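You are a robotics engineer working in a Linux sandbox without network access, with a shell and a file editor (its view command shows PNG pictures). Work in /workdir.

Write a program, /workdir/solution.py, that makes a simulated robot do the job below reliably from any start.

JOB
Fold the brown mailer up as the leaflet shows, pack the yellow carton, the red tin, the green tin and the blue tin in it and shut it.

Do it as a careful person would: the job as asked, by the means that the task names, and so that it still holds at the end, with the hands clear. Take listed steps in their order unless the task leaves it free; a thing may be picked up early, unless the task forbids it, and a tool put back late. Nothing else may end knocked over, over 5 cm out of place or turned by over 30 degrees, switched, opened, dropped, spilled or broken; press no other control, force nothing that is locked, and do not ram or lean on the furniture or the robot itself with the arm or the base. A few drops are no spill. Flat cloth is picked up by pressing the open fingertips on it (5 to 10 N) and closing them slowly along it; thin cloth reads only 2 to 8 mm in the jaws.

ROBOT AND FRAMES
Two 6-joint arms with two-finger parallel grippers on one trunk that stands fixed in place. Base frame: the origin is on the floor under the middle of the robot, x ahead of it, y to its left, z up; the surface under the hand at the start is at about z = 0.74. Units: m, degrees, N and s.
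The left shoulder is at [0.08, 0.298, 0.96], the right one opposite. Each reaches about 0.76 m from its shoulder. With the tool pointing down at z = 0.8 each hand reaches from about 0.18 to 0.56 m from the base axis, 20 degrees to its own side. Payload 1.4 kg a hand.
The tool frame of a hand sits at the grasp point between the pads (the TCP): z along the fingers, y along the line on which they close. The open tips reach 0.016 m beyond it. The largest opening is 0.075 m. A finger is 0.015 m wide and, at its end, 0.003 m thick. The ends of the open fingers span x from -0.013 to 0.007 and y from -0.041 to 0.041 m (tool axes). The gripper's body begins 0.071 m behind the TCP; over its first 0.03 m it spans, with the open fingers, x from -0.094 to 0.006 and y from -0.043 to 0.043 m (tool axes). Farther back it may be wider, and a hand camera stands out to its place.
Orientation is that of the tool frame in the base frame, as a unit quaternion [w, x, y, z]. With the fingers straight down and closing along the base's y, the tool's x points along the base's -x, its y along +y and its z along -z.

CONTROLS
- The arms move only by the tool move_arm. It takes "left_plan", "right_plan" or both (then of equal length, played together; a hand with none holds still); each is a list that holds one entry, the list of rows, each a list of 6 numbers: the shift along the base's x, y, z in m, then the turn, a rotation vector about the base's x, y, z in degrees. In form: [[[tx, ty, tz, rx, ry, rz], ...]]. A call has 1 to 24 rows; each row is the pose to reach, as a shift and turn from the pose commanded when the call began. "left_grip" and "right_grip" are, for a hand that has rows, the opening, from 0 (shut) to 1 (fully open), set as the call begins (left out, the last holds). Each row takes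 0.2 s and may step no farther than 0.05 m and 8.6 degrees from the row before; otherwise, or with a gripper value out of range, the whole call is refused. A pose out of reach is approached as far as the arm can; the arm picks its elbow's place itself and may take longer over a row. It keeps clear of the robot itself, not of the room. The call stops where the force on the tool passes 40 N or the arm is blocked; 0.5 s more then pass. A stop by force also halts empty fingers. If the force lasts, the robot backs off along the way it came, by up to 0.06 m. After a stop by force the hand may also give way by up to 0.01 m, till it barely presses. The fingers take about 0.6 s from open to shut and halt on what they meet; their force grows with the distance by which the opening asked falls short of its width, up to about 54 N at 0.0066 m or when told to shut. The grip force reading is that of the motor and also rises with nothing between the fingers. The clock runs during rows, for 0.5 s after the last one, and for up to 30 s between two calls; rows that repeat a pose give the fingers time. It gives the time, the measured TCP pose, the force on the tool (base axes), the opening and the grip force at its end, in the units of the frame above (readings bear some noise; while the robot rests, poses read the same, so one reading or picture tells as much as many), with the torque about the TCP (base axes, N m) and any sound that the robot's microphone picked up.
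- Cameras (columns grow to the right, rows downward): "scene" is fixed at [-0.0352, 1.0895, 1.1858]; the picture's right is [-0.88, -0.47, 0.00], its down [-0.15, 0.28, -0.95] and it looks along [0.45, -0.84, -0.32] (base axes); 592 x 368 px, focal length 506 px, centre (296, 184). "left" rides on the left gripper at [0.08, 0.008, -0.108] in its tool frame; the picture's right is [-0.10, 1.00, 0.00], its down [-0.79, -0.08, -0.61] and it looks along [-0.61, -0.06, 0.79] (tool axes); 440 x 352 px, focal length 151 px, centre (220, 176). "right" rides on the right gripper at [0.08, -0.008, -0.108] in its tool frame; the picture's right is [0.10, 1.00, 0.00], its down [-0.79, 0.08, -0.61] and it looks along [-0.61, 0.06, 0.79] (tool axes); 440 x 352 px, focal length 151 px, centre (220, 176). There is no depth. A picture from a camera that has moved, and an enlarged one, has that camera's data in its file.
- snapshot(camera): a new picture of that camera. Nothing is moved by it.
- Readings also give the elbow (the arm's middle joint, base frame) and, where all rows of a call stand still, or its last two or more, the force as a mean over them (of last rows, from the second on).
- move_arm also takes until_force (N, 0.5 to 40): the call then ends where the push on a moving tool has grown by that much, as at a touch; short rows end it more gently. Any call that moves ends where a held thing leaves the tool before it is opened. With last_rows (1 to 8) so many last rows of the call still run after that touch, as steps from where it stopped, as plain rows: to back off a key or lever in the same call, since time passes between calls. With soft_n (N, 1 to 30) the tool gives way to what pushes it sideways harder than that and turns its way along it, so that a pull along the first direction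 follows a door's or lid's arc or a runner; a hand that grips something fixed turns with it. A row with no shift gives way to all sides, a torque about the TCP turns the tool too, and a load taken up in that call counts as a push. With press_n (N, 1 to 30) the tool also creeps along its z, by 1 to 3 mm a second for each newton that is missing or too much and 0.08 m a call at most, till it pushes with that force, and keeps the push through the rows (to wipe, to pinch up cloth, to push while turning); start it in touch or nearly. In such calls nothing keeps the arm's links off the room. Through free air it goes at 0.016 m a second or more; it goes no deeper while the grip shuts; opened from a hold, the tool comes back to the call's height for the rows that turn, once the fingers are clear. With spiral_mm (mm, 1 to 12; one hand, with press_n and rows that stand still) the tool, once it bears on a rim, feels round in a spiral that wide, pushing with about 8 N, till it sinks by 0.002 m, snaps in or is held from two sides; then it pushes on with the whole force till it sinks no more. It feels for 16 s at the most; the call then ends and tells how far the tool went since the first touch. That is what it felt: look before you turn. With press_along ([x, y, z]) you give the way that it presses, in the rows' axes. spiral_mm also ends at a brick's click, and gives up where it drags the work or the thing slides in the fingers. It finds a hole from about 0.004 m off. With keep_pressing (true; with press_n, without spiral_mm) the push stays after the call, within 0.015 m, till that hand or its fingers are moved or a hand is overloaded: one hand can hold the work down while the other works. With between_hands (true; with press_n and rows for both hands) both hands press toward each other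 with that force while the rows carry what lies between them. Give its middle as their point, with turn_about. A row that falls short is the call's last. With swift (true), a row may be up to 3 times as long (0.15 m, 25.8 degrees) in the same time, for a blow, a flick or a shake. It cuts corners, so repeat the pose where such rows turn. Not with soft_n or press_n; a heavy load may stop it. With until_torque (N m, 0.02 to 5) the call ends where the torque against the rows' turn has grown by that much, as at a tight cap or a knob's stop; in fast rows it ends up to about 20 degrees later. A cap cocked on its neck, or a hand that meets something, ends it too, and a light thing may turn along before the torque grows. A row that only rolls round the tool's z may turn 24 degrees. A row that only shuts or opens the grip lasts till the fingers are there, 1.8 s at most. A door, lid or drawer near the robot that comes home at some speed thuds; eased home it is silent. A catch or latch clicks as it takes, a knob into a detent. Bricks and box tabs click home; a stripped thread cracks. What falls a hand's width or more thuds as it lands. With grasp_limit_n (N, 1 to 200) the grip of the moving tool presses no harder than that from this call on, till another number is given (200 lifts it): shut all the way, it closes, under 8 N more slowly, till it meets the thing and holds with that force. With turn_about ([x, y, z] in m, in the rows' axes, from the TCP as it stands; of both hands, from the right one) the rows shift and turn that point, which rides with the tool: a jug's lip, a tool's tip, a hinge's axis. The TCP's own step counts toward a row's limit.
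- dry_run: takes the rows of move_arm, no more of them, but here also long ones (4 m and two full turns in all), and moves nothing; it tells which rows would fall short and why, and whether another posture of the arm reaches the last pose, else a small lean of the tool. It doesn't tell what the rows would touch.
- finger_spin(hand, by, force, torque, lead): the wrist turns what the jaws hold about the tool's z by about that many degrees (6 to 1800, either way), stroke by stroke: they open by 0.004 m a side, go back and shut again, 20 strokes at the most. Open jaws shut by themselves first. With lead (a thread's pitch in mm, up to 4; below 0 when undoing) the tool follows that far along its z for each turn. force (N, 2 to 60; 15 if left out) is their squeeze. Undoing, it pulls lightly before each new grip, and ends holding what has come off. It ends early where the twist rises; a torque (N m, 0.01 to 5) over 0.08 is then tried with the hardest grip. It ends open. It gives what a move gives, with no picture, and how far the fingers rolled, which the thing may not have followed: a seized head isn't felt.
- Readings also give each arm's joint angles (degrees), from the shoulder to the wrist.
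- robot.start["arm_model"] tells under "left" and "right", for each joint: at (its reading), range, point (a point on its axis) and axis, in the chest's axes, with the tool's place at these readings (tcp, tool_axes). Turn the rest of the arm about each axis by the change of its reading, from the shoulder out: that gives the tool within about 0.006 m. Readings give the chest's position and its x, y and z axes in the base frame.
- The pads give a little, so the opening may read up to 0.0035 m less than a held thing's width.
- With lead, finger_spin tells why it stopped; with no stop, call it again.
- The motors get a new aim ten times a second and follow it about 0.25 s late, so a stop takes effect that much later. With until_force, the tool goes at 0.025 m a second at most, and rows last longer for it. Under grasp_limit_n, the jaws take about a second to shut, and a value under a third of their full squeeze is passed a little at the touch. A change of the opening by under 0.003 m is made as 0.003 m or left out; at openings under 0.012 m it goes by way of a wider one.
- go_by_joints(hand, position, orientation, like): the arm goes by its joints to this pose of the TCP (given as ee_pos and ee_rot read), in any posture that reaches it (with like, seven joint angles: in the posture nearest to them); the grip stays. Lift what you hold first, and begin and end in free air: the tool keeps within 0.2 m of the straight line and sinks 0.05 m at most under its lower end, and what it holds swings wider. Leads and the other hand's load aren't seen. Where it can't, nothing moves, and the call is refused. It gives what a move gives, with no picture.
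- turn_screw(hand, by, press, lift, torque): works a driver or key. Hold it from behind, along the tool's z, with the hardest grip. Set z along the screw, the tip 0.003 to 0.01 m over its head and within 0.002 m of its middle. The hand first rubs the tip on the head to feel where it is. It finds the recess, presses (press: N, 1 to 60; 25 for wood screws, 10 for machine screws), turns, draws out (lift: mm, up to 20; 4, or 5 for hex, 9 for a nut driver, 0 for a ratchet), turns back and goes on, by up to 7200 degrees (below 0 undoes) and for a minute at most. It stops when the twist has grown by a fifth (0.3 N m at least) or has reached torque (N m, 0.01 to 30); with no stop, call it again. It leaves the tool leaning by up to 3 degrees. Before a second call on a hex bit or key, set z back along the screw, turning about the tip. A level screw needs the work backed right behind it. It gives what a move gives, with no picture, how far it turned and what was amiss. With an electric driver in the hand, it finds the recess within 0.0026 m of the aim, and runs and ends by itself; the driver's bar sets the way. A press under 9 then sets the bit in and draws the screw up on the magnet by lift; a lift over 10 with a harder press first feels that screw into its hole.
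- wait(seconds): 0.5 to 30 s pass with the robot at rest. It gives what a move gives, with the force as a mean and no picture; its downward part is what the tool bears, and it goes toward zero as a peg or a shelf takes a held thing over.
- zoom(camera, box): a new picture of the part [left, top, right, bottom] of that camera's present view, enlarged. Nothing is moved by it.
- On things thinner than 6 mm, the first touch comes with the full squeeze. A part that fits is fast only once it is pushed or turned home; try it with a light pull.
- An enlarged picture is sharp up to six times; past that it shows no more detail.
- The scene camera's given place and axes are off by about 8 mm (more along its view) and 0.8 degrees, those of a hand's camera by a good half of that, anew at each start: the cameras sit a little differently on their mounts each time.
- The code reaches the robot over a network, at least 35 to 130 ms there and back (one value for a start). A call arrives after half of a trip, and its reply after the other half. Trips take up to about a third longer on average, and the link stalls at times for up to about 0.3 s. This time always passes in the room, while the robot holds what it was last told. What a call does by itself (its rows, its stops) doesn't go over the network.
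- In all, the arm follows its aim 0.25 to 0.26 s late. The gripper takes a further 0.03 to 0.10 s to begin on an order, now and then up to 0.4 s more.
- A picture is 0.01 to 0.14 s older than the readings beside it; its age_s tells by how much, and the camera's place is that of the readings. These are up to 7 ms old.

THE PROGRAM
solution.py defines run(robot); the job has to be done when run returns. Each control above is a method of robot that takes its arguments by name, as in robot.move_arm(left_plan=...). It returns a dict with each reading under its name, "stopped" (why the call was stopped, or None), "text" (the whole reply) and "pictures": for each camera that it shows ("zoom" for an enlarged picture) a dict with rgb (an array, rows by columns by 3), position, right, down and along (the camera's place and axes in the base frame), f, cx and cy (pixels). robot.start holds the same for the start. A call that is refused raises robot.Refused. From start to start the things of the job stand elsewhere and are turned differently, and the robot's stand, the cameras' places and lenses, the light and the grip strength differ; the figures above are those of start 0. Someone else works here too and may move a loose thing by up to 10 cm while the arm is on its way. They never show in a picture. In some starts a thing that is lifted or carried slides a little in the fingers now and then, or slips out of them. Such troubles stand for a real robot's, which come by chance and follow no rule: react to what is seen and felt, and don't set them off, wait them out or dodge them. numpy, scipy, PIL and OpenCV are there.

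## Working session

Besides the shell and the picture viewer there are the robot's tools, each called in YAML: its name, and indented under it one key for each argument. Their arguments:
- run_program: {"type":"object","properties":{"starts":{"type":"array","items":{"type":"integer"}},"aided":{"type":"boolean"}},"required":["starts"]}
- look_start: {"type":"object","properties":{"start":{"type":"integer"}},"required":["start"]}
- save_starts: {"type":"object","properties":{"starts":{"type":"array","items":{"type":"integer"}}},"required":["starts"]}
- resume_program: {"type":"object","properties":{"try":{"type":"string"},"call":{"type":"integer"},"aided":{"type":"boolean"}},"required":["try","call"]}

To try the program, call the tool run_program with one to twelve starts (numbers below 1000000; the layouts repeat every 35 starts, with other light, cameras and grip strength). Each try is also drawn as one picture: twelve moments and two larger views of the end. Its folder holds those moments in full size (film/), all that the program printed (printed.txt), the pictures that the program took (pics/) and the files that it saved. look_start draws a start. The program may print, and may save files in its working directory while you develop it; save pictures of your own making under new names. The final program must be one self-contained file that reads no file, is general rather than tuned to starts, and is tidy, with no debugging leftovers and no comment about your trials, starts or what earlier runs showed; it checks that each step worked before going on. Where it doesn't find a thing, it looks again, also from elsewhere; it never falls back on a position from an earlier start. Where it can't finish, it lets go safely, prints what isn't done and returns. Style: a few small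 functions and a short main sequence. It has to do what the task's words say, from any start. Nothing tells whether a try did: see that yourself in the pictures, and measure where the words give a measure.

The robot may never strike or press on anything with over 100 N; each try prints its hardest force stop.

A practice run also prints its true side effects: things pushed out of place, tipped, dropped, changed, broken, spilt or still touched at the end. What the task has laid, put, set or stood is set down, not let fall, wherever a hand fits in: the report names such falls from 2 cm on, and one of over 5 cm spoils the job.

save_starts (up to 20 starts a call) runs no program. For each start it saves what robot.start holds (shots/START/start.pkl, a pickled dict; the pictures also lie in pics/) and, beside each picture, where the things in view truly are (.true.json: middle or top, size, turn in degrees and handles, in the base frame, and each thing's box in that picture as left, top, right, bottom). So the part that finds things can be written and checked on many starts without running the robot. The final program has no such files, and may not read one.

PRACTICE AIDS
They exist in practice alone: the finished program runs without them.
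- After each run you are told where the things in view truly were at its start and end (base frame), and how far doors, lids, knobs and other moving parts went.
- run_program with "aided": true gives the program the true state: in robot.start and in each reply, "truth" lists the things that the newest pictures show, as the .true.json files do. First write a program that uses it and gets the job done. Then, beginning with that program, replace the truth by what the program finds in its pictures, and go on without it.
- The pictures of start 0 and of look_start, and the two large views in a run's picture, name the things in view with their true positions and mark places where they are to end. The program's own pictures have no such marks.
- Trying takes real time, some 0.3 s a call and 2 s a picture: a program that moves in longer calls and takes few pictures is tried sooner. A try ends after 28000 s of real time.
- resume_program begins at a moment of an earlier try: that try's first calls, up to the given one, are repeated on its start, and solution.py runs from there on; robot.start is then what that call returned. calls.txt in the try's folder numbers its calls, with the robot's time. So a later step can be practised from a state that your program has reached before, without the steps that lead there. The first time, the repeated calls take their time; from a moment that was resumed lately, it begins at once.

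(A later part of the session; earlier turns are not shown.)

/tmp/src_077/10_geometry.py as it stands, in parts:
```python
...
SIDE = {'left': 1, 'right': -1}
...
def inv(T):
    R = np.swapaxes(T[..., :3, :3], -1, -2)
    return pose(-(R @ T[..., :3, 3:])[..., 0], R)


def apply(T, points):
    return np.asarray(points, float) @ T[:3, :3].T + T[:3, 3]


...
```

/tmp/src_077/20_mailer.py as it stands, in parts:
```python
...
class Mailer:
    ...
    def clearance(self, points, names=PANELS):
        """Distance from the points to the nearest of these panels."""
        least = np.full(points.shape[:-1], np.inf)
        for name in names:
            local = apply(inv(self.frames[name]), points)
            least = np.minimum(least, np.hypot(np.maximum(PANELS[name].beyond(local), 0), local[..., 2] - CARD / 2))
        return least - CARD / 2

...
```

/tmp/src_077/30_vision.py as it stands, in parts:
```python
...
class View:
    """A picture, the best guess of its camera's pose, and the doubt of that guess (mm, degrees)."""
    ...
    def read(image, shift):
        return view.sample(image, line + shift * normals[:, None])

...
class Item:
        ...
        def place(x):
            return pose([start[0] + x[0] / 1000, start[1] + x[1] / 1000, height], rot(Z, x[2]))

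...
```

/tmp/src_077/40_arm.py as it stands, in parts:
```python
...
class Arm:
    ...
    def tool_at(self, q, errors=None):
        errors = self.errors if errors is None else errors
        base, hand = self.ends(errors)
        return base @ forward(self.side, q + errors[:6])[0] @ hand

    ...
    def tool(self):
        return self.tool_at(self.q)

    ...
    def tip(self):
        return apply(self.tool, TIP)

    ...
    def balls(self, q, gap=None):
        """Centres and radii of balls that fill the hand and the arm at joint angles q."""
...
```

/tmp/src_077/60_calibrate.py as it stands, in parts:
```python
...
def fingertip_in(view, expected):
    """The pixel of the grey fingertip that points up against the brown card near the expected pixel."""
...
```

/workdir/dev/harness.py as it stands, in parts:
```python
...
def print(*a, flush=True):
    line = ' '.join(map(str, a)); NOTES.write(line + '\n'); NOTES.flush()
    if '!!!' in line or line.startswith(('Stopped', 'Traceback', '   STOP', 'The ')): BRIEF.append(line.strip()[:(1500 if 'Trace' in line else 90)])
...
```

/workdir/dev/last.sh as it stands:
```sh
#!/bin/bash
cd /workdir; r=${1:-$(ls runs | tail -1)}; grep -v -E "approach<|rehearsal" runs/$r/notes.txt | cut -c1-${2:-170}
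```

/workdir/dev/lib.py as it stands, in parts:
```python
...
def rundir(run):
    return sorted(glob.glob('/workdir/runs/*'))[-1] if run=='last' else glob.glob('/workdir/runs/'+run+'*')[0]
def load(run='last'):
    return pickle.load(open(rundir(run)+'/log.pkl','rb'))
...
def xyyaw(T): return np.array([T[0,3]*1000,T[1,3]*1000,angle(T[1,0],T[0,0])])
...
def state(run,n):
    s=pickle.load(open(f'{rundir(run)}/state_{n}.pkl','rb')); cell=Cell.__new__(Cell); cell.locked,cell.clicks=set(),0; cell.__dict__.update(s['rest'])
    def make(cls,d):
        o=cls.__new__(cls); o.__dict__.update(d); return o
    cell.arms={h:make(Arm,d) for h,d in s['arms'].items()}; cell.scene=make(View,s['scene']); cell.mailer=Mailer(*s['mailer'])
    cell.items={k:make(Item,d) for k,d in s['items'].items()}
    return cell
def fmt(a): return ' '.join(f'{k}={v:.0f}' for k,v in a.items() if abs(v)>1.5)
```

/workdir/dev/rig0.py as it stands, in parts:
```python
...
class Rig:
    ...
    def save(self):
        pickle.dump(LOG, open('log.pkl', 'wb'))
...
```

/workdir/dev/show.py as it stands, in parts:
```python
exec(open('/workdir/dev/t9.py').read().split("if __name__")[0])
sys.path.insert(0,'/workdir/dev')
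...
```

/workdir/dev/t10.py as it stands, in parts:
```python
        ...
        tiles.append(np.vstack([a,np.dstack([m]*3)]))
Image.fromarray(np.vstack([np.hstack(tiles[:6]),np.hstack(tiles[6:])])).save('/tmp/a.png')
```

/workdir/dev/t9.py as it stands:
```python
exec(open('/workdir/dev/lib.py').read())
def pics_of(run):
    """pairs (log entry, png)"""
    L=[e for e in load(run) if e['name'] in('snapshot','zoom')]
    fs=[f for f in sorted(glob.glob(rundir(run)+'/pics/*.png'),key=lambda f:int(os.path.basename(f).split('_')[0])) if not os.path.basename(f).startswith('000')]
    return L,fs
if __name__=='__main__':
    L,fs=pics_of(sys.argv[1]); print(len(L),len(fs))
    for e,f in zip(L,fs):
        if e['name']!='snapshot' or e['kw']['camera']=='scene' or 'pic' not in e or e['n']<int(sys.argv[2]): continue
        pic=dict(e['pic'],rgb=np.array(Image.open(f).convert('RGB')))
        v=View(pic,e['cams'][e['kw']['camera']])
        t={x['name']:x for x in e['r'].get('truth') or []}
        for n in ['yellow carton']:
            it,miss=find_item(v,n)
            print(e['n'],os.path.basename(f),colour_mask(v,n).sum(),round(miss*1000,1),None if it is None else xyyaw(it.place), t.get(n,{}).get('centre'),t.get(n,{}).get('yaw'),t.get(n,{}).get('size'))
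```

```bash
cd /workdir && grep -H STOP runs/07[5-9]*/notes.txt runs/08*/notes.txt | sed -e 's/runs.//; s/.notes.txt//; s/(the readings.*commande\?//; s/the force on the tool passed its limit//' | cut -c1-150; python3 - <<'E'
exec(open('/workdir/dev/lib.py').read())
for e in load('077_start5'):
    if 803<=e['n']<=813 and e['name']=='move_arm':
        r=e['r']; print(e['n'],r['t'],r['right_joint angles'],r['right_wrist_torque'],r['right_finger_gap'],r['right_gripper_force'])
E
```

```text
075_start0:   STOP 985 stopped in row 2 (left hand): the held thing left the tool; the commanded pose is now the measured one shove<roll_side<do
075_start1:   STOP 84 stopped in row 1 (left hand): the held thing left the tool; the commanded pose is now the measured one travel<move_item<clear_aw
075_start1:   STOP 287 stopped in row 1 (right hand):  at 40 N  pry_up<do<attempt
075_start1:   STOP 1002 stopped in row 2 (left hand):  at 48 N d shove<roll_side<do
075_start1:   STOP 1265 stopped in row 2 (left hand):  at 46 N d shove<roll_side<do
075_start10:   STOP 130 stopped in row 8 (right hand):  at 40 N  drag<bring<attempt
075_start10:   STOP 920 stopped in row 2 (left hand): the held thing left the tool; the commanded pose is now the measured one shove<roll_side<do
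075_start10:   STOP 923 stopped in row 2 (left hand): the held thing left the tool; the commanded pose is now the measured one shove<roll_side<do
075_start10:   STOP 973 stopped in row 2 (left hand): the held thing left the tool; the commanded pose is now the measured one shove<roll_side<do
075_start10:   STOP 974 stopped in row 1 (left hand): the held thing left the tool; the commanded pose is now the measured one shove<roll_side<do
075_start14:   STOP 270 stopped in row 3 (right hand):  at 40 N  pry_up<do<attempt
075_start2:   STOP 233 stopped in row 1 (right hand):  at 40 N  pry_up<do<attempt
075_start2:   STOP 314 stopped in row 1 (right hand):  at 40 N  pry_up<do<attempt
075_start3:   STOP 1109 stopped in row 11 (right hand):  at 66 N  travel<drag<bring
075_start4:   STOP 197 stopped in row 1 (right hand):  at 40 N  pry_up<do<attempt
075_start4:   STOP 862 stopped in row 2 (left hand):  at 47 N d shove<roll_side<do
075_start4:   STOP 962 stopped in row 2 (left hand):  at 43 N d shove<roll_side<do
075_start4:   STOP 1092 stopped in row 2 (left hand):  at 50 N d shove<roll_side<do
075_start5:   STOP 196 stopped in row 1 (right hand):  at 40 N  pry_up<do<attempt
075_start5:   STOP 697 stopped in row 4 (right hand):  at 40 N  shove<sweep<do
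075_start6:   STOP 220 stopped in row 1 (right hand):  at 40 N  pry_up<do<attempt
075_start6:   STOP 786 stopped in row 2 (left hand):  at 43 N d shove<roll_side<do
075_start6:   STOP 852 stopped in row 2 (left hand):  at 51 N d shove<roll_side<do
075_start8:   STOP 256 stopped in row 3 (right hand):  at 40 N  pry_up<do<attempt
075_start8:   STOP 605 stopped in row 24 (right hand):  at 174 N (the readings are from after the stop); the comman travel<approach<sweep
075_start8:   STOP 609 stopped in row 2 (right hand):  at 45 N  travel<look_at<inspect
075_start8:   STOP 611 stopped in row 2 (right hand):  at 40 N  travel<look_at<inspect
075_start9:   STOP 238 stopped in row 3 (right hand):  at 40 N  pry_up<do<attempt
075_start9:   STOP 492 stopped in row 3 (right hand):  at 41 N  pry_up<do<attempt
075_start9:   STOP 810 stopped in row 2 (left hand):  at 45 N d shove<roll_side<do
077_start0:   STOP 947 stopped in row 2 (left hand): the held thing left the tool; the commanded pose is now the measured one shove<roll_side<do
077_start0:   STOP 997 stopped in row 2 (left hand): the held thing left the tool; the commanded pose is now the measured one shove<roll_side<do
077_start0:   STOP 1001 stopped in row 2 (left hand): the held thing left the tool; the commanded pose is now the measured one shove<roll_side<do
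077_start0:   STOP 1060 stopped in row 2 (left hand): the held thing left the tool; the commanded pose is now the measured one shove<roll_side<do
077_start0:   STOP 1150 stopped in row 2 (left hand): the held thing left the tool; the commanded pose is now the measured one shove<roll_side<do
077_start0:   STOP 1211 stopped in row 2 (left hand): the held thing left the tool; the commanded pose is now the measured one shove<roll_side<do
077_start1:   STOP 156 stopped in row 10 (right hand): the arm was blocked; the commanded pose is now the measured one travel<look_at<move_item
077_start1:   STOP 916 stopped in row 2 (left hand):  at 40 N d shove<roll_side<do
077_start1:   STOP 1191 stopped in row 2 (left hand): the held thing left the tool; the commanded pose is now the measured one shove<roll_side<do
077_start1:   STOP 1197 stopped in row 2 (left hand):  at 41 N d shove<roll_side<do
077_start1:   STOP 1240 stopped in row 2 (left hand):  at 41 N d shove<roll_side<do
077_start1:   STOP 1371 stopped in row 2 (left hand):  at 42 N d shove<roll_side<do
077_start11:   STOP 812 stopped in row 2 (left hand): the held thing left the tool; the commanded pose is now the measured one shove<roll_side<do
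077_start11:   STOP 868 stopped in row 2 (left hand): the held thing left the tool; the commanded pose is now the measured one shove<roll_side<do
077_start13:   STOP 861 stopped in row 2 (left hand): the held thing left the tool; the commanded pose is now the measured one shove<roll_side<do
077_start13:   STOP 918 stopped in row 2 (left hand): the held thing left the tool; the commanded pose is now the measured one shove<roll_side<do
077_start13:   STOP 928 stopped in row 2 (left hand):  at 43 N d shove<roll_side<do
077_start15:   STOP 930 stopped in row 2 (left hand):  at 45 N d travel<approach<roll_side
077_start15:   STOP 1130 stopped in row 2 (left hand): the held thing left the tool; the commanded pose is now the measured one shove<roll_side<do
077_start16:   STOP 293 stopped in row 2 (right hand):  at 40 N  shove<sweep<do
077_start16:   STOP 331 stopped in row 2 (right hand):  at 40 N  shove<sweep<do
077_start16:   STOP 557 stopped in row 3 (right hand):  at 43 N  pry_up<do<attempt
077_start16:   STOP 885 stopped in row 2 (left hand):  at 45 N d shove<roll_side<do
077_start16:   STOP 980 stopped in row 2 (left hand):  at 46 N d shove<roll_side<do
077_start16:   STOP 1014 stopped in row 6 (left hand): the held thing left the tool; the commanded pose is now the measured one travel<look_at<inspect
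077_start2:   STOP 319 stopped in row 1 (right hand):  at 40 N  pry_up<do<attempt
077_start2:   STOP 381 stopped in row 2 (right hand):  at 40 N  shove<sweep<do
077_start2:   STOP 560 stopped in row 4 (right hand):  at 50 N  press_down<drag<bring
077_start2:   STOP 1247 stopped in row 2 (left hand): the held thing left the tool; the commanded pose is now the measured one shove<roll_side<do
077_start3:   STOP 1025 stopped in row 2 (left hand): the held thing left the tool; the commanded pose is now the measured one shove<roll_side<do
077_start5:   STOP 183 stopped in row 1 (right hand):  at 40 N  pry_up<do<attempt
077_start5:   STOP 283 stopped in row 4 (left hand):  at 40 N d sweep<do<attempt
077_start5:   STOP 307 stopped in row 5 (left hand):  at 40 N d sweep<do<attempt
077_start5:   STOP 333 stopped in row 5 (left hand):  at 60 N d sweep<do<attempt
077_start5:   STOP 335 stopped in row 2 (left hand):  at 45 N d let_go<withdraw<do
077_start5:   STOP 812 stopped in row 3 (right hand):  at 40 N  raise_side<do<attempt
077_start8:   STOP 233 stopped in row 5 (right hand): the held thing left the tool; the commanded pose is now the measured one pry_up<do<attempt
077_start8:   STOP 256 stopped in row 1 (right hand):  at 40 N  pry_up<do<attempt
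077_start8:   STOP 892 stopped in row 6 (left hand): the held thing left the tool; the commanded pose is now the measured one roll_side<do<do
077_start8:   STOP 929 stopped in row 4 (left hand):  at 53 N d approach<roll_side<do
077_start8:   STOP 986 stopped in row 4 (left hand):  at 51 N d approach<roll_side<do
077_start8:   STOP 1146 stopped in row 2 (left hand): the held thing left the tool; the commanded pose is now the measured one shove<roll_side<do
803 1448.7 [22.9, 29.9, 0.0, 128.8, -5.2, 71.1, -21.3] [-0.03, 0.05, 0.03] 0.0449 0.0
804 1449.7 [22.8, 30.0, 0.0, 128.8, -5.2, 71.2, -21.3] [-0.17, -0.16, -0.01] 0.0449 0.0
805 1450.7 [22.9, 30.2, 0.0, 129.0, -5.5, 71.4, -21.4] [-0.24, -0.61, -0.1] 0.0446 0.1
806 1451.7 [23.0, 30.2, 0.0, 129.6, -6.2, 71.6, -21.5] [-0.12, -0.66, -0.01] 0.0446 0.0
807 1455.2 [23.0, 30.2, 0.0, 129.6, -6.3, 71.6, -21.6] [-0.08, -0.62, -0.02] 0.0446 0.1
808 1456.4 [23.0, 30.2, 0.0, 129.6, -6.3, 71.6, -21.6] [-0.13, -0.65, -0.04] 0.0446 0.0
809 1457.4 [22.9, 30.2, 0.0, 129.6, -6.3, 71.6, -21.6] [-0.09, -0.63, 0.0] 0.0446 0.1
810 1458.4 [23.0, 30.2, 0.0, 129.6, -6.3, 71.6, -21.6] [-0.14, -0.63, -0.03] 0.0446 0.0
811 1459.5 [23.0, 30.2, 0.0, 129.6, -6.3, 71.6, -21.6] [-0.09, -0.64, -0.03] 0.0446 0.0
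812 1460.6 [23.0, 29.8, 0.0, 129.9, -7.3, 71.3, -21.7] [0.08, -0.04, 0.04] 0.0449 0.1
813 1461.7 [23.0, 30.2, 0.0, 129.2, -5.6, 71.9, -21.8] [0.05, -0.37, 0.09] 0.0449 0.2
```

```bash
cd /workdir && dev/last.sh 077_start5 150 | awk '/== 241/{f=1} /== 4[0-9][0-9]/{f=0} f' | head -24; grep -E "^(27[89]|28[0-5]|30[3-8]|32[89]|33[0-5]) " runs/077_start5/trace.txt | cut -c1-75,115-150
```

```text
== 241 pry up the front right 9  (real 320, waited 201)
   [265] inspect<do [388.6 -97.6 -39.3] err [5.6 8.4 1.7] n846 s0.001 front=20 RW=12(12)
== 265 fold up the front wall left 4/10  (real 345, waited 223)
   STOP 283 stopped in row 4 (left hand): the force on the tool passed its limit at 40 N (the readings are from after the stop); the commanded sweep<d
   !!! withdraw left Failed('a hand bumped into something')
   [291] inspect<do [388.7 -97.5 -39.5] err [4.7 8.5 2.5] n841 s0.001 front=22(24) LFE=-1(0) RFE=1 RW=11(12)
   !!! NOT DONE fold up the front wall 291
== 291 fold up the front wall left 4/6  (real 369, waited 244)
   STOP 307 stopped in row 5 (left hand): the force on the tool passed its limit at 40 N (the readings are from after the stop); the commanded sweep<d
   !!! withdraw left Failed('a hand bumped into something')
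   [315] inspect<do [387.5 -97.2 -39.7] err [4.5 8.8 2.3] n819 s0.002 front=22(24) LFE=-0(0) RFE=1 RW=11(13)
   !!! NOT DONE fold up the front wall 315
== 315 fold up the front wall left 4/8  (real 393, waited 264)
   STOP 333 stopped in row 5 (left hand): the force on the tool passed its limit at 60 N (the readings are from after the stop); the commanded sweep<d
   !!! withdraw left Failed('a hand bumped into something')
   STOP 335 stopped in row 2 (left hand): the force on the tool passed its limit at 45 N (the readings are from after the stop); the commanded let_go<
   !!! back_off 336 Failed('a hand bumped into something')
   !!! withdraw left Failed('a hand bumped into something')
   !!! withdraw right Failed('a hand bumped into something')
   [344] inspect<attempt [ 398.7 -103.2  -43.2] err [4.7 8.8 1.8] n859 s0.001 
== 344 fold up the front wall left 4/8  (real 420, waited 287)
   [383] inspect<do [ 406.8 -106.7  -47.8] err [5.8 8.3 2.2] n1087 s0.002 front=90(92) LFE=-29(-29) RFE=-29(-29) RW=11(13)
== 383 lift the lid right 12/5  (real 471, waited 335)
   [415] inspect<do [ 413.1 -109.7  -46.1] err [6.1 9.3 1.9] n771 s0.001 back=49 lid=1(1) RW=22(25)
278 r n2 tip[41.5  1.   1.1] miss[ 1.7 -0.1 -1.8] F[ 4.2  2.4 17.3] gap 44.ress_down<take<do
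280 l n26 tip[-132.2   75.2   35.2] miss[-0.1  0.8  0.4] F[0.3 0.  3.2] gaproach<sweep
281 l n4 tip[-134.1   75.7   12.7] miss[-0.7  1.3 -0.1] F[-1.   0.6  3.7] g<sweep<do
282 l n2 tip[-132.4   74.7   12.6] miss[-0.1 -0.4 -0.4] F[-0.4 -0.8  3.7] g.2] settle<approach<sweep
284 r n2 tip[41.7 -0.1  1. ] miss[ 1.1 -1.  -1.9] F[-2.4  0.  17.9] gap 44.weep<do<attempt
284 l n5 tip[-128.6   75.4    8. ] miss[-0.5  0.7 -0.7] F[-1.1 -1.   2.6] g<attempt
285 l n5 tip[-163.4   82.    41.2] miss[-1.8  1.5 -4.3] F[ 0.3 -2.5 -3.4] githdraw<do
304 l n25 tip[-135.1   74.9   32.5] miss[-2.4  1.9 -2.2] F[1.  0.7 2.2] gaproach<sweep
305 l n4 tip[-136.1   75.    10.5] miss[-2.9  2.5 -2.1] F[-0.6  1.3  3.6] g<sweep<do
306 l n2 tip[-132.2   74.6   12.8] miss[-0.5 -0.  -0.2] F[ 1.1 -0.2  3. ] g.3] settle<approach<sweep
308 r n2 tip[ 40.9 -40.9   1.4] miss[ 0.1 -1.  -2. ] F[ 5.   0.7 22.5] gap ] sweep<do<attempt
308 l n5 tip[-128.1   75.     7.1] miss[-0.1 -0.  -0.1] F[ 0.  -0.6  0.4] g<attempt
328 r n2 tip[41.1 -0.1  1.3] miss[ 0.7 -0.7 -1.5] F[ 3.6  1.  17.2] gap 44.ress_down<take<do
330 l n26 tip[-132.9   76.2   33.8] miss[-0.2  2.2 -1. ] F[ 0.  -0.1  3.3] approach<sweep
331 l n4 tip[-133.5   75.    11.3] miss[-1.2  1.  -1.5] F[-0.1  0.9  3.5] g<sweep<do
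332 l n2 tip[-131.3   74.8   13.2] miss[ 0.3 -0.5  0.3] F[ 0.8 -1.3  1.8] g.1] settle<approach<sweep
334 r n2 tip[40.6 -0.2  1.3] miss[ 0.3 -0.4 -1.5] F[-3.3 -2.  11.5] gap 44.weep<do<attempt
334 l n5 tip[-106.3   90.6    6.6] miss[17.6 -3.8  5.1] F[-9.7  8.3 21.6] g<attempt
```

```bash
cd /workdir && python3 - <<'E'
import re,glob
for d in sorted(glob.glob('runs/077*')):
    L=[l for l in open(d+'/trace.txt')]; out={'l':[],'r':[]}
    for i,l in enumerate(L):
        if 'press_down' in l and 'press_down' not in L[i-1] and 'roll_side' not in l and i+1<len(L):
            m=re.search(r'tip\[(.*?)\].*miss\[(.*?)\].*F\[(.*?)\]',L[i+1]); tip,miss,F=[list(map(float,g.split())) for g in m.groups()]
            if tip[2]<30: out[l.split()[1]].append(f'{miss[2]:.0f}')
    print(d[9:],'L',*out['l'][:12],'| R',*out['r'][:14])
E
python3 - <<'E'
exec(open('/workdir/dev/lib.py').read())
for e in load('077_start5'):
    if e['n'] in (282,283,306,307,332,333,335):
        r=e['r']; print(e['n'],r['t'],r['left_joint angles'],r['left_ee_pos'],r['left_wrist_force'],r['right_wrist_force'],r['left_elbow'],r['right_elbow'],r['right_ee_pos'])
c=state('077_start5',265); print({k:xyyaw(v.place) for k,v in c.items.items()},c.table)
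E
```

```text
start0 L -2 -2 -2 -2 -2 -3 -2 -2 -2 -2 -3 | R -2 -1 -1 -1 -2 -1 -1 -0 -0 -1 -1 -2 -1
start1 L -2 -1 -2 -2 -2 -2 -3 -2 -2 -2 -2 -4 | R -1 -1 -2 -2 -1 -1 -1 -2 -1 -2 -2 -2 -3 -1
start11 L -1 -3 -2 -2 -2 -2 -2 -2 -2 -3 -3 | R -1 -1 -2 -1 -1 -1 -1 -1 -2 -2 -1 -1
start12 L -1 -1 -2 -1 -1 -1 -1 -2 -1 -1 -2 | R -1 -0 -1 -0 -1 -2 -0 -1 -1 -2 -2 -2
start13 L -0 -0 -1 -0 -1 -2 -1 -1 -1 -2 -1 -3 | R -1 -0 -0 -0 -1 -0 -1 1 0 0 -0 -1 -1 -1
start15 L -2 -1 -2 -2 -2 -2 -2 -2 -2 -2 -1 -2 | R -1 -0 -1 -2 -1 -1 -1 -1 -2 -2 -2 -1 -1 -1
start16 L -1 -1 -2 -2 -1 -2 -1 -2 -1 -0 | R -0 0 -1 -1 -1 -1 -0 0 -1 -1 -1 -2 -1 -1
start2 L -1 -2 -1 -2 -2 -3 -3 -3 -1 1 -1 -2 | R 4 4 3 4 4 2 4 4 5 4 4 5 2 2
start3 L -2 -2 -2 -2 -2 -1 -2 -2 -3 -2 -2 -4 | R -2 -1 -2 -1 -1 -1 -1 -1 -2 -2 -2 -1 -1
start5 L 5 5 5 5 5 5 5 4 5 5 4 4 | R -1 -1 -1 -1 -2 -1 0 -1 -0 -1 -1 -1 -2 -2
start7 L -1 -2 -1 -2 -1 -2 -2 -1 -1 -1 -2 -1 | R 0 1 1 -0 -0 -0 -0 1 1 0 -2 0 -0 -2
start8 L -1 -1 -1 -3 -1 -1 -1 -1 -2 -2 -3 | R -0 -0 -1 -0 -2 -1 -1 0 -0 -1 -0 -2 -2 -2
282 443.9 [50.8, 28.0, 0.0, 151.5, -43.5, 87.7, -92.8] [0.3259, 0.0326, 0.7759] [-0.4, -0.8, 3.7] [-1.0, 0.0, 17.3] [0.151, 0.1881, 1.193] [0.2711, -0.2139, 1.1229] [0.4137, -0.1363, 0.7586]
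283 445.2 [50.7, 30.3, 0.0, 151.2, -46.6, 87.8, -92.9] [0.3295, 0.0301, 0.7723] [-0.7, -0.5, 2.2] [0.5, 0.1, 2.8] [0.1572, 0.1821, 1.1881] [0.27, -0.2138, 1.1242] [0.413, -0.1365, 0.7602]
306 486.2 [55.5, 28.4, 0.0, 148.4, -39.7, 98.0, -80.1] [0.3251, 0.0313, 0.775] [1.1, -0.2, 3.0] [4.0, 0.6, 24.4] [0.143, 0.1799, 1.1918] [0.2812, -0.247, 1.1231] [0.3924, -0.168, 0.7599]
307 487.7 [55.7, 31.1, 0.0, 147.8, -42.4, 99.1, -80.1] [0.3282, 0.0289, 0.7695] [0.2, -1.5, -0.2] [-0.1, 0.1, 3.5] [0.1482, 0.1709, 1.186] [0.2809, -0.247, 1.124] [0.39, -0.1668, 0.7631]
332 530.0 [50.4, 27.6, 0.0, 151.1, -42.2, 87.2, -93.5] [0.3273, 0.0323, 0.7765] [0.8, -1.3, 1.8] [2.9, 1.5, 17.9] [0.1511, 0.19, 1.194] [0.2692, -0.2151, 1.1249] [0.4116, -0.1374, 0.7589]
333 531.5 [47.9, 30.8, 0.0, 147.6, -40.4, 84.8, -94.2] [0.3409, 0.0321, 0.7646] [-22.4, 10.4, 23.1] [-1.0, -0.8, 1.4] [0.164, 0.185, 1.1871] [0.269, -0.215, 1.1261] [0.4113, -0.1374, 0.76]
335 534.5 [42.2, 28.6, 0.0, 139.5, -24.8, 75.2, -94.7] [0.3606, 0.0272, 0.7696] [-6.9, 4.4, 8.8] [2.1, 0.8, 1.1] [0.1678, 0.2021, 1.192] [0.269, -0.2142, 1.125] [0.4112, -0.1365, 0.7604]
{'red tin': array([265.42, 284.95,  -0.93]), 'green tin': array([417.38, 263.99,   7.4 ]), 'yellow carton': array([ 339.37, -521.7 ,   -0.4 ]), 'blue tin': array([ 461.23, -520.29,   -4.61])} (np.float64(0.16000000000000042), np.float64(0.7800000000000009))
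```

```bash
cd /workdir && cat src/60_calibrate.py; for s in 5 2 7; do dev/last.sh 077_start$s 150 | grep -A2 learnt; grep -E "feel|touch|calib" runs/077_start$s/trace.txt | grep -v travel | cut -c1-90 | head -12; done
```

```text
# ---------------------------------------------------------------- learning where the hands truly are

FINGERTIP = np.array([0.005, 0.0394, 0.0155])
ERROR_SIZES = np.array([2, 2, 2, 3, 3, 3, 8, 8, 8, 1, 1, 1, 8, 8, 8, 0.5, 0.5, 0.5])


def calibration_postures(cell, arm, count):
    """Postures, as unlike each other as may be, from which the hand's camera sees much of the flat blank."""
    draw = cell.random.uniform
    tools = np.array([cell.mailer.place @ pose([draw(-0.08, 0.15), draw(-0.08, 0.18) * arm.side, draw(0.1, 0.19)],
                                               rot(Y, draw(-30, 25)) @ rot(X, draw(-45, 15) * arm.side)
                                               @ rot(Z, draw(-100, 100)) @ DOWN) for _ in range(1500)])
    joints = arm.joints_for(tools)
    local = inv(tools @ arm.eye) @ cell.mailer.place @ np.c_[EDGE_POINT[~EDGE_CREASE], np.ones((~EDGE_CREASE).sum())].T
    seen = ((np.abs(local[:, 0]) < 1.3 * local[:, 2]) & (local[:, 1] > -local[:, 2]) & (local[:, 1] < 0)).mean(1)
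    joints = joints[(joint_room(joints) > 8) & (joints[:, 2] > 40) & (seen > 0.4)][:200]
    joints = joints[cell.gaps(arm, joints) > 0.05]
    chosen = [joints[np.linalg.norm(joints - arm.q, axis=1).argmin()]]
    while len(chosen) < count:
        chosen.append(joints[np.linalg.norm((joints[:, None] - chosen) * [2, 1, 1, 1, 1.5, 0.6], axis=2).min(1).argmax()])
    ordered = [chosen.pop(0)]
    while chosen:
        ordered.append(chosen.pop(int(np.abs(np.array(chosen) - ordered[-1]).max(1).argmin())))
    return ordered


def fit_arms(cell, sightings):
    """Fit both arms' errors and the blank's place to sightings (arm, joints, camera pose on the blank)."""
    arms, guess = list(cell.arms.values()), cell.mailer.place

    def place(x):
        return shifted(guess, np.r_[x[:2] / 1000, 0, 0, 0, x[2]])

    def misses(x):
        errors = dict(zip(arms, x[3:].reshape(2, -1)))
        rows = [offset(arm.tool_at(q, errors[arm]), place(x) @ camera @ inv(arm.eye)) * np.repeat([1000, 7], 3)
                for arm, q, camera in sightings]
        return np.r_[np.ravel(rows), x[:3] / 30, x[3:] / np.tile(ERROR_SIZES, 2)]

    fit = least_squares(misses, np.r_[0, 0, 0, arms[0].errors, arms[1].errors], loss='soft_l1', f_scale=2, max_nfev=12)
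    for arm, errors in zip(arms, fit.x[3:].reshape(2, -1)):
        arm.errors = errors
    cell.mailer = Mailer(place(fit.x))


def fingertip_in(view, expected):
    """The pixel of the grey fingertip that points up against the brown card near the expected pixel."""
    brown = view.rgb[..., 0] - view.rgb[..., 2]
    finger = (np.abs(view.warmth) < 0.1) & (view.rgb.mean(2) < 150)
    _, labels = cv2.connectedComponents(cv2.morphologyEx(finger.astype(np.uint8), cv2.MORPH_OPEN, np.ones((3, 3))))
    bottom = labels[-2][labels[-2] > 0]
    if not len(bottom):
        return None
    rows, columns = np.nonzero(labels == np.bincount(bottom).argmax())
    top, middle = rows.min(), int(columns[rows <= rows.min() + 4].mean())
    if np.hypot(middle - expected[0], top - expected[1]) > 100 or top < 12 or not 20 < middle < brown.shape[1] - 20:
        return None
    patch = brown[top - 10:top + 12, middle - 16:middle + 17]
    card, grey = np.median(patch[:5]), np.median(patch[-5:, 14:19])
    if card < grey + 35:
        return None
    cover = np.clip((card - patch) / (card - grey) * 1.6 - 0.3, 0, 1)
    depth = cover.sum(0).max()
    end = cover[len(cover) - int(depth):][:6].sum(0)
    return np.array([middle - 16 + end @ np.arange(len(end)) / end.sum(), top + 11.2 - depth])


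def find_fingertips(cell, arm):
    """Correct the camera's place on the hand by where it sees the open fingertips against the card."""
    tips, found = FINGERTIP * [[1, 1, 1], [1, -1, 1]], []
    for tip in tips:
        local = apply(inv(arm.mount), tip)
        u, v = 151 * local[:2] / local[2] + [220, 176]
        view = cell.view(arm, [u - 40, v - 32, u + 40, v + 32])
        view.camera = arm.mount
        pixel = fingertip_in(view, view.project(tip))
        if pixel is None:
            return False
        found.append(unit(view.rays(pixel)))
    aside = [np.eye(3) - np.outer(ray, ray) for ray in found]
    arm.eye = pose(np.linalg.solve(sum(aside), sum(a @ tip for a, tip in zip(aside, tips))), arm.mount[:3, :3])
    return True


def tips_over_card(cell, arm):
    for tip in FINGERTIP * [[1, 1, 1], [1, -1, 1]]:
        around = apply(arm.tool, tip + 0.012 * np.array([X, -X, Y, -Y]))
        if np.isinf(cell.mailer.hits(arm.camera[:3, 3], around).min(1)).any():
            return False
    return True


def learn_arms(cell):
    """Look at the flat blank from many postures, and so learn the errors of both arms."""
    sightings = []
    for arm in cell.arms.values():
        tips_found = False
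        for count, q in enumerate(calibration_postures(cell, arm, 9) + calibration_postures(cell, arm, 9)):
            if count >= 9 and tips_found:
                break
            cell.travel(arm, arm.tool_at(q), FULL_GAP)
            view = cell.view(arm, doubt=(15, 4))
            rough = find_blank([view], angle(*cell.mailer.place[[1, 0], 0]) + np.arange(-10, 11, 2))[0]
            if fit_mailer([view], rough, slide=(0.01, 0.01)).agree > 100:
                sightings.append((arm, arm.q, inv(rough.place) @ view.camera))
                fit_arms(cell, sightings)
            if not tips_found and tips_over_card(cell, arm):
                tips_found = find_fingertips(cell, arm)
        cell.park(arm)
        if not tips_found or sum(sighting[0] is arm for sighting in sightings) < 5:
            return False
    return True


def survey(cell, views):
    cell.mailer, share = find_blank(views)
    if share < 0.3:
        raise Failed('the flat mailer is nowhere to be seen')
    cell.leaflet, cell.table = find_leaflet(cell.scene), find_table(cell.scene, cell.mailer.place[0, 3])


def calibrate(cell):
    """Find the blank, and learn from it the errors of the arms and of the scene camera, provided it lay still."""
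    survey(cell, [cell.scene] + [View(cell.robot.start['pictures'][name]) for name in SIDE])
    for arm in cell.arms.values():
        cell.park(arm)
    for _ in range(3):
        cell.scene = View(cell.robot.snapshot(camera='scene')['pictures']['scene'], doubt=(8, 0.8))
        learnt = learn_arms(cell)
        fit_mailer([cell.scene], cell.mailer, slide=(0.01, 0.01), reaches=(25, 25, 16, 8, 8, 6, 4, 3, 3))
        views = [cell.scene_view()]
        if learnt and within(fit_mailer(views, match_silhouette(views, cell.mailer, {})).place, cell.mailer.place, 0.006, 2):
            cell.leaflet, cell.table = find_leaflet(cell.scene), find_table(cell.scene, cell.mailer.place[0, 3])
            return
        cell.mailer = find_blank([cell.view(arm) for arm in cell.arms.values()])[0]
    raise Failed('the hands could not be found in their own pictures')
   learnt True 48 [336.3 -43.5   1.6] 
     [-1.7  0.1 -0.1  3.6  0.1  1.3  4.4 -2.1 -3.9  0.8 -0.4  0.4 -1.5  1.   0.5 -0.2  0.  -0. ] [2.9 2.2 8.2] 
     [ 1.4 -0.1  0.5 -4.5 -0.7 -5.4 -4.4  2.1 -0.7 -0.6 -0.6  0.3  2.  -1.8  0.1  0.5  0.3 -0.1] [ 1.3 -1.7  1.4]
   learnt True 47 [304.  -20.8  -6.5] 
     [-1.4 -0.2  0.3  4.2  0.1 -2.6  3.5 -1.6 -4.1  0.5 -0.3  0.3  1.8  2.4 -8.  -0.1 -0.2  0.1] [ 0.6  2.1 -8.1] 
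     [ 1.2  0.9  0.7 -2.6 -0.7 -1.2 -3.5  1.6  0.6 -0.5 -1.2  0.3 -1.2 -7.4 -6.   0.2  0.2 -0. ] [-5.9 -5.   2.2]
   learnt True 49 [284.  -73.3 -30.7] 
     [-1.1 -0.3  0.5  2.5 -0.3  2.7  3.2  0.4 -3.9  0.5 -0.7  0.3  3.   4.3  0.4 -0.6 -0.1 -0.1] [2.5 4.8 0.4] 
     [ 1.   0.8  0.3 -2.9  0.2 -2.1 -3.2 -0.4  2.5 -0.5 -0.8  0.3  1.  -1.9  2.7 -0.1 -0.  -0. ] [-0.5 -1.3  3.6]
```

```bash
cd /workdir && cat > dev/tips.py <<'E'
exec(open('/workdir/dev/t9.py').read().split("if __name__")[0])
rows=[]
for run in sys.argv[1:]:
    L,fs=pics_of(run); row=[]
    sel=[(e,f) for e,f in zip(L,fs) if e['name']=='zoom' and e['kw']['camera']!='scene' and abs(e['kw']['box'][2]-e['kw']['box'][0]-80)<2 and e['n']<48]
    for side in SIDE:
      for e,f in [s for s in sel if s[0]['kw']['camera']==side][-2:]:
        v=View(dict(e['pic'],rgb=np.array(Image.open(f).convert('RGB')))); p=fingertip_in(v,(220,176))
        im=cv2.resize(np.array(Image.open(f).convert('RGB'))[110:250,140:300],None,fx=2,fy=2,interpolation=cv2.INTER_LINEAR)
        if p is not None: cv2.drawMarker(im,(int((p[0]-140)*2),int((p[1]-110)*2)),(255,0,0),0,10)
        cv2.putText(im,f'{run[4:]} {side} {e["n"]}',(3,14),0,0.5,(255,255,0)); row.append(im)
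    rows.append(np.hstack(row))
Image.fromarray(np.vstack(rows)).save('/tmp/a.png')
E
python3 dev/tips.py 077_start5 077_start2 077_start7
```

```text
(no output)
```

View /tmp/a.png

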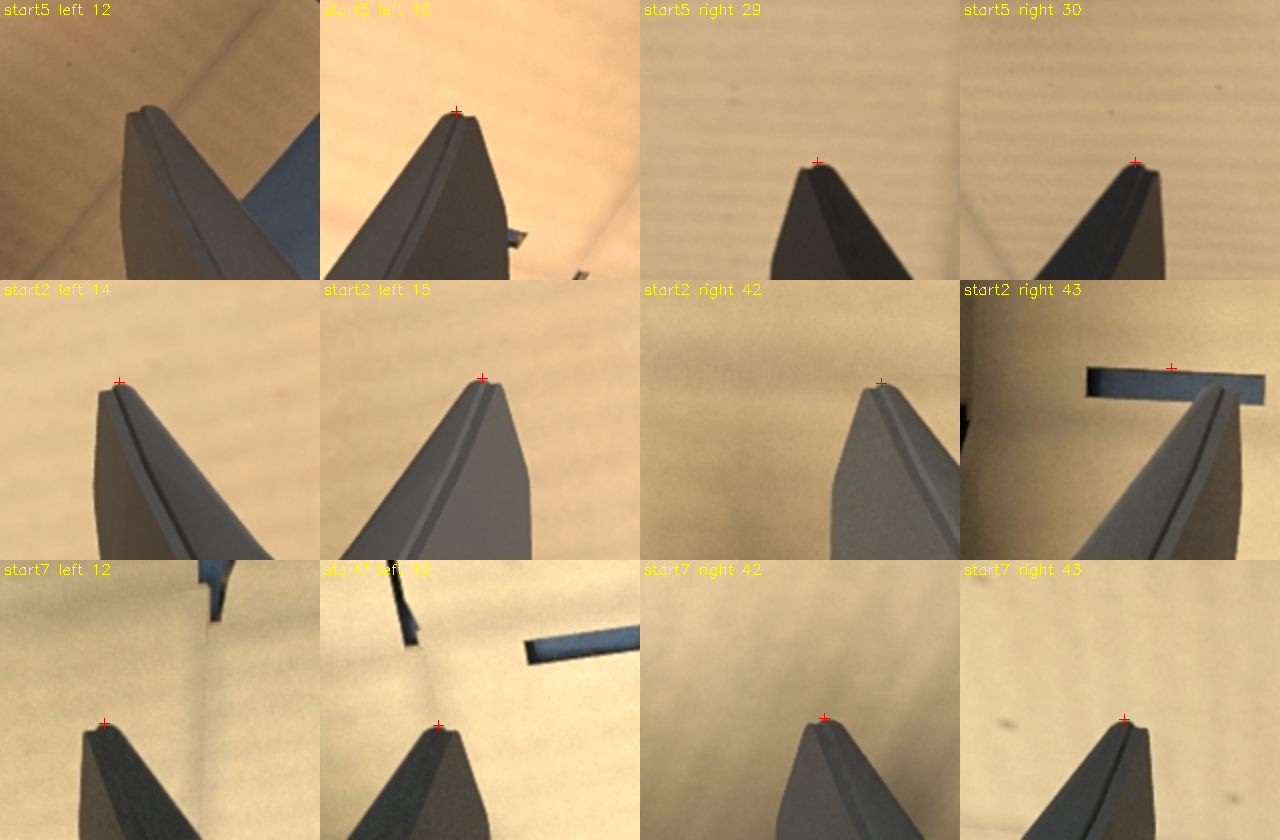

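```bash
cd /workdir && python3 - <<'E'
exec(open('/workdir/dev/lib.py').read())
import re
for d in sorted(glob.glob('runs/077*')):
    run=d[5:]; marks=[(int(l.split()[1]),' '.join(l.split()[2:8])) for l in open(d+'/notes.txt') if l.startswith('== ') and l.split()[1].isdigit()]
    first_roll=min([n for n,w in marks if 'roll over' in w]+[9999]); st=min([n for n,w in marks if 'straighten' in w]+[9999])
    last={}; out=[]
    for e in pickle.load(open(d+'/log.pkl','rb')):
        if e['n']>first_roll+45: break
        for t in e['r'].get('truth') or []:
            if 'wing' in t['name'] and 'now' in t and 'pic' in e:
                s=t['name'][13]
                if s in last and abs(t['now']-last[s][1])>5 and (e['n']>st+45 or s=='l'): out.append(f"{s}W {last[s][1]:.0f}->{t['now']:.0f} in {last[s][0]}-{e['n']} ({[w for n,w in marks if n<e['n']][-1]})")
                last[s]=e['n'],t['now']
    print(run,*out,sep='\n   ')
E
```

```text
077_start0
   rW -2->3 in 617-648 (turn in the right back ear)
077_start1
   lW 0->7 in 586-617 (turn in the left back ear)
077_start11
   lW 0->14 in 478-507 (turn in the left back ear)
077_start12
   rW -2->40 in 619-653 (turn in the right back ear)
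077_start13
077_start15
   lW 0->7 in 478-510 (turn in the left back ear)
   rW -2->15 in 546-579 (turn in the right back ear)
077_start16
077_start2
   rW -3->22 in 761-797 (turn in the right back ear)
077_start3
077_start5
077_start7
   lW 0->20 in 632-663 (turn in the left back ear)
077_start8
```

```bash
cd /workdir && cat > dev/brush.py <<'E'
exec(open('/workdir/dev/lib.py').read())
run,n,side,panel=sys.argv[1],int(sys.argv[2]),sys.argv[3],sys.argv[4]
c=state(run,n); arm=c.arms[side]; T={int(l.split()[0]):l.split()[-1] for l in open(rundir(run)+'/trace.txt')}
print(fmt(c.mailer.angles)); q0=arm.q
for e in load(run):
    if e['n']>n and e['n']<n+int(sys.argv[5]) and e['name']=='move_arm' and side+'_plan' in e['kw']:
        arm.read(e['r']); qs=np.linspace(q0,arm.q,8); C,R=arm.balls(qs); g=c.mailer.clearance(C,[panel])-R; i=np.unravel_index(g.argmin(),g.shape)
        print(e['n'],T.get(e['n']),'min %.1f end %.1f'%(g.min()*1000,g[-1].min()*1000),'ball',apply(inv(arm.tool_at(qs[i[0]])),C[i])*1000//1,'tip',apply(inv(c.mailer.place),arm.tip)*1000//1,'z',c.mailer.place[:3,:3].T@arm.tool[:3,2]); q0=arm.q
E
python3 dev/brush.py 077_start12 619 right "right wing" 34;  python3 dev/brush.py 077_start7 632 left "left wing" 32
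```

```text
front=83 back=78 left front ear=90 left back ear=87 left inner=21 right front ear=-30 right back ear=-18 right wing=-2 right inner=14
620 travel<park<do min 130.2 end 206.8 ball [ -6. -39.  14.] tip [-127. -318.  222.] z [ 0.  0. -1.]
632 None min 162.4 end 162.4 ball [ 4.  1. 14.] tip [  56. -302.  268.] z [ 0.21  0.13 -0.97]
633 travel<approach<sweep min 18.8 end 18.8 ball [ -8. -27. -77.] tip [ 112. -139.   32.] z [-0.27  0.42 -0.87]
634 approach<sweep<do min 13.8 end 14.3 ball [ -9. -26. -76.] tip [ 104. -130.   12.] z [-0.27  0.42 -0.87]
635 settle<approach<sweep min 14.3 end 14.5 ball [ -9. -27. -76.] tip [ 107. -128.   12.] z [-0.26  0.43 -0.86]
636 settle<approach<sweep min 13.3 end 13.3 ball [ -8. -26. -77.] tip [ 108. -128.   15.] z [-0.26  0.43 -0.87]
637 settle<approach<sweep min 13.3 end 13.4 ball [ -8. -26. -77.] tip [ 107. -128.   14.] z [-0.27  0.43 -0.86]
638 sweep<do<attempt min 13.4 end 16.8 ball [ -9. -27. -76.] tip [  91. -132.    8.] z [-0.27  0.43 -0.86]
639 shove<sweep<do min 15.3 end 15.3 ball [  39.    0. -121.] tip [  73. -139.   12.] z [-0.26  0.43 -0.87]
640 shove<sweep<do min -20.1 end 7.2 ball [  90.    0. -121.] tip [  60. -142.   17.] z [-0.07  0.49 -0.87]
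641 shove<sweep<do min 7.2 end 25.2 ball [  89.    0. -121.] tip [  47. -135.   19.] z [-0.1   0.48 -0.87]
642 shove<sweep<do min 25.2 end 29.4 ball [  90.   -1. -121.] tip [  25. -118.   22.] z [-0.07  0.49 -0.87]
643 shove<sweep<do min 25.7 end 26.2 ball [ -8.  26. -77.] tip [  22. -101.   21.] z [ 0.01  0.49 -0.87]
644 shove<sweep<do min 24.6 end 25.2 ball [ -8.  25. -77.] tip [ 31. -81.  22.] z [ 0.12  0.6  -0.79]
645 shove<sweep<do min 13.8 end 13.8 ball [ -9.  25. -77.] tip [ 44. -66.  23.] z [ 0.16  0.61 -0.78]
646 shove<sweep<do min 13.4 end 13.4 ball [ -9.  26. -77.] tip [ 45. -66.  20.] z [ 0.16  0.6  -0.78]
648 sweep<do<attempt min 7.3 end 26.7 ball [ -9.  25. -77.] tip [  41. -132.   20.] z [-0.12  0.49 -0.86]
649 let_go<sweep<do min 26.5 end 38.0 ball [ -8.  25. -76.] tip [  49. -161.   72.] z [-0.12  0.5  -0.86]
651 travel<look_at<inspect min 38.0 end 145.2 ball [ -3.   7. -38.] tip [ -24. -229.  177.] z [ 0.03  0.61 -0.79]
front=80 back=79 left front ear=-27 left back ear=-15 left inner=15 right front ear=-27 right back ear=-14 right wing=-2 right inner=16
633 travel<park<do min 61.4 end 226.0 ball [-6.  1. 14.] tip [-103.  380.  223.] z [ 0. -0. -1.]
644 None min 157.0 end 157.0 ball [  90.    0. -121.] tip [ 94. 393. 126.] z [ 0.12 -0.05 -0.99]
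645 travel<approach<sweep min 11.9 end 11.9 ball [  90.   -1. -121.] tip [107. 140.  35.] z [-0.05 -0.49 -0.87]
646 approach<sweep<do min 0.6 end 0.6 ball [  90.    0. -121.] tip [106. 132.  15.] z [-0.05 -0.49 -0.87]
647 settle<approach<sweep min 0.4 end 0.4 ball [  90.    0. -121.] tip [106. 131.  14.] z [-0.05 -0.5  -0.87]
648 sweep<do<attempt min 0.4 end 14.0 ball [  90.    0. -121.] tip [ 91. 136.   8.] z [-0.16 -0.48 -0.87]
649 shove<sweep<do min -19.5 end 9.5 ball [  90.    0. -121.] tip [ 78. 142.  12.] z [-0.03 -0.51 -0.86]
650 shove<sweep<do min 9.5 end 28.8 ball [  90.    0. -121.] tip [ 55. 142.  16.] z [-0.07 -0.49 -0.87]
651 shove<sweep<do min 19.6 end 19.6 ball [ -9. -27. -77.] tip [ 41. 134.  18.] z [-0.11 -0.48 -0.87]
652 shove<sweep<do min 15.3 end 18.0 ball [ -9. -27. -77.] tip [ 24. 120.  22.] z [-0.07 -0.5  -0.87]
653 shove<sweep<do min 18.0 end 22.7 ball [ -9. -27. -77.] tip [25. 99. 23.] z [ 0.03 -0.61 -0.79]
654 shove<sweep<do min 20.1 end 20.1 ball [-33. -27. -77.] tip [30. 79. 22.] z [ 0.11 -0.61 -0.78]
655 shove<sweep<do min 19.8 end 20.9 ball [-33. -27. -77.] tip [45. 68. 21.] z [ 0.33 -0.64 -0.69]
656 shove<sweep<do min 20.9 end 21.9 ball [-33. -27. -77.] tip [45. 68. 18.] z [ 0.34 -0.63 -0.7 ]
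658 sweep<do<attempt min 10.1 end 18.3 ball [ -9. -27. -77.] tip [ 40. 133.  20.] z [-0.11 -0.48 -0.87]
659 let_go<sweep<do min 18.1 end 36.6 ball [ -9. -27. -77.] tip [ 46. 162.  69.] z [-0.11 -0.48 -0.87]
661 travel<look_at<inspect min 36.6 end 82.0 ball [ -3.  -8. -38.] tip [ 42. 202. 218.] z [-0.1  -0.67 -0.73]
```

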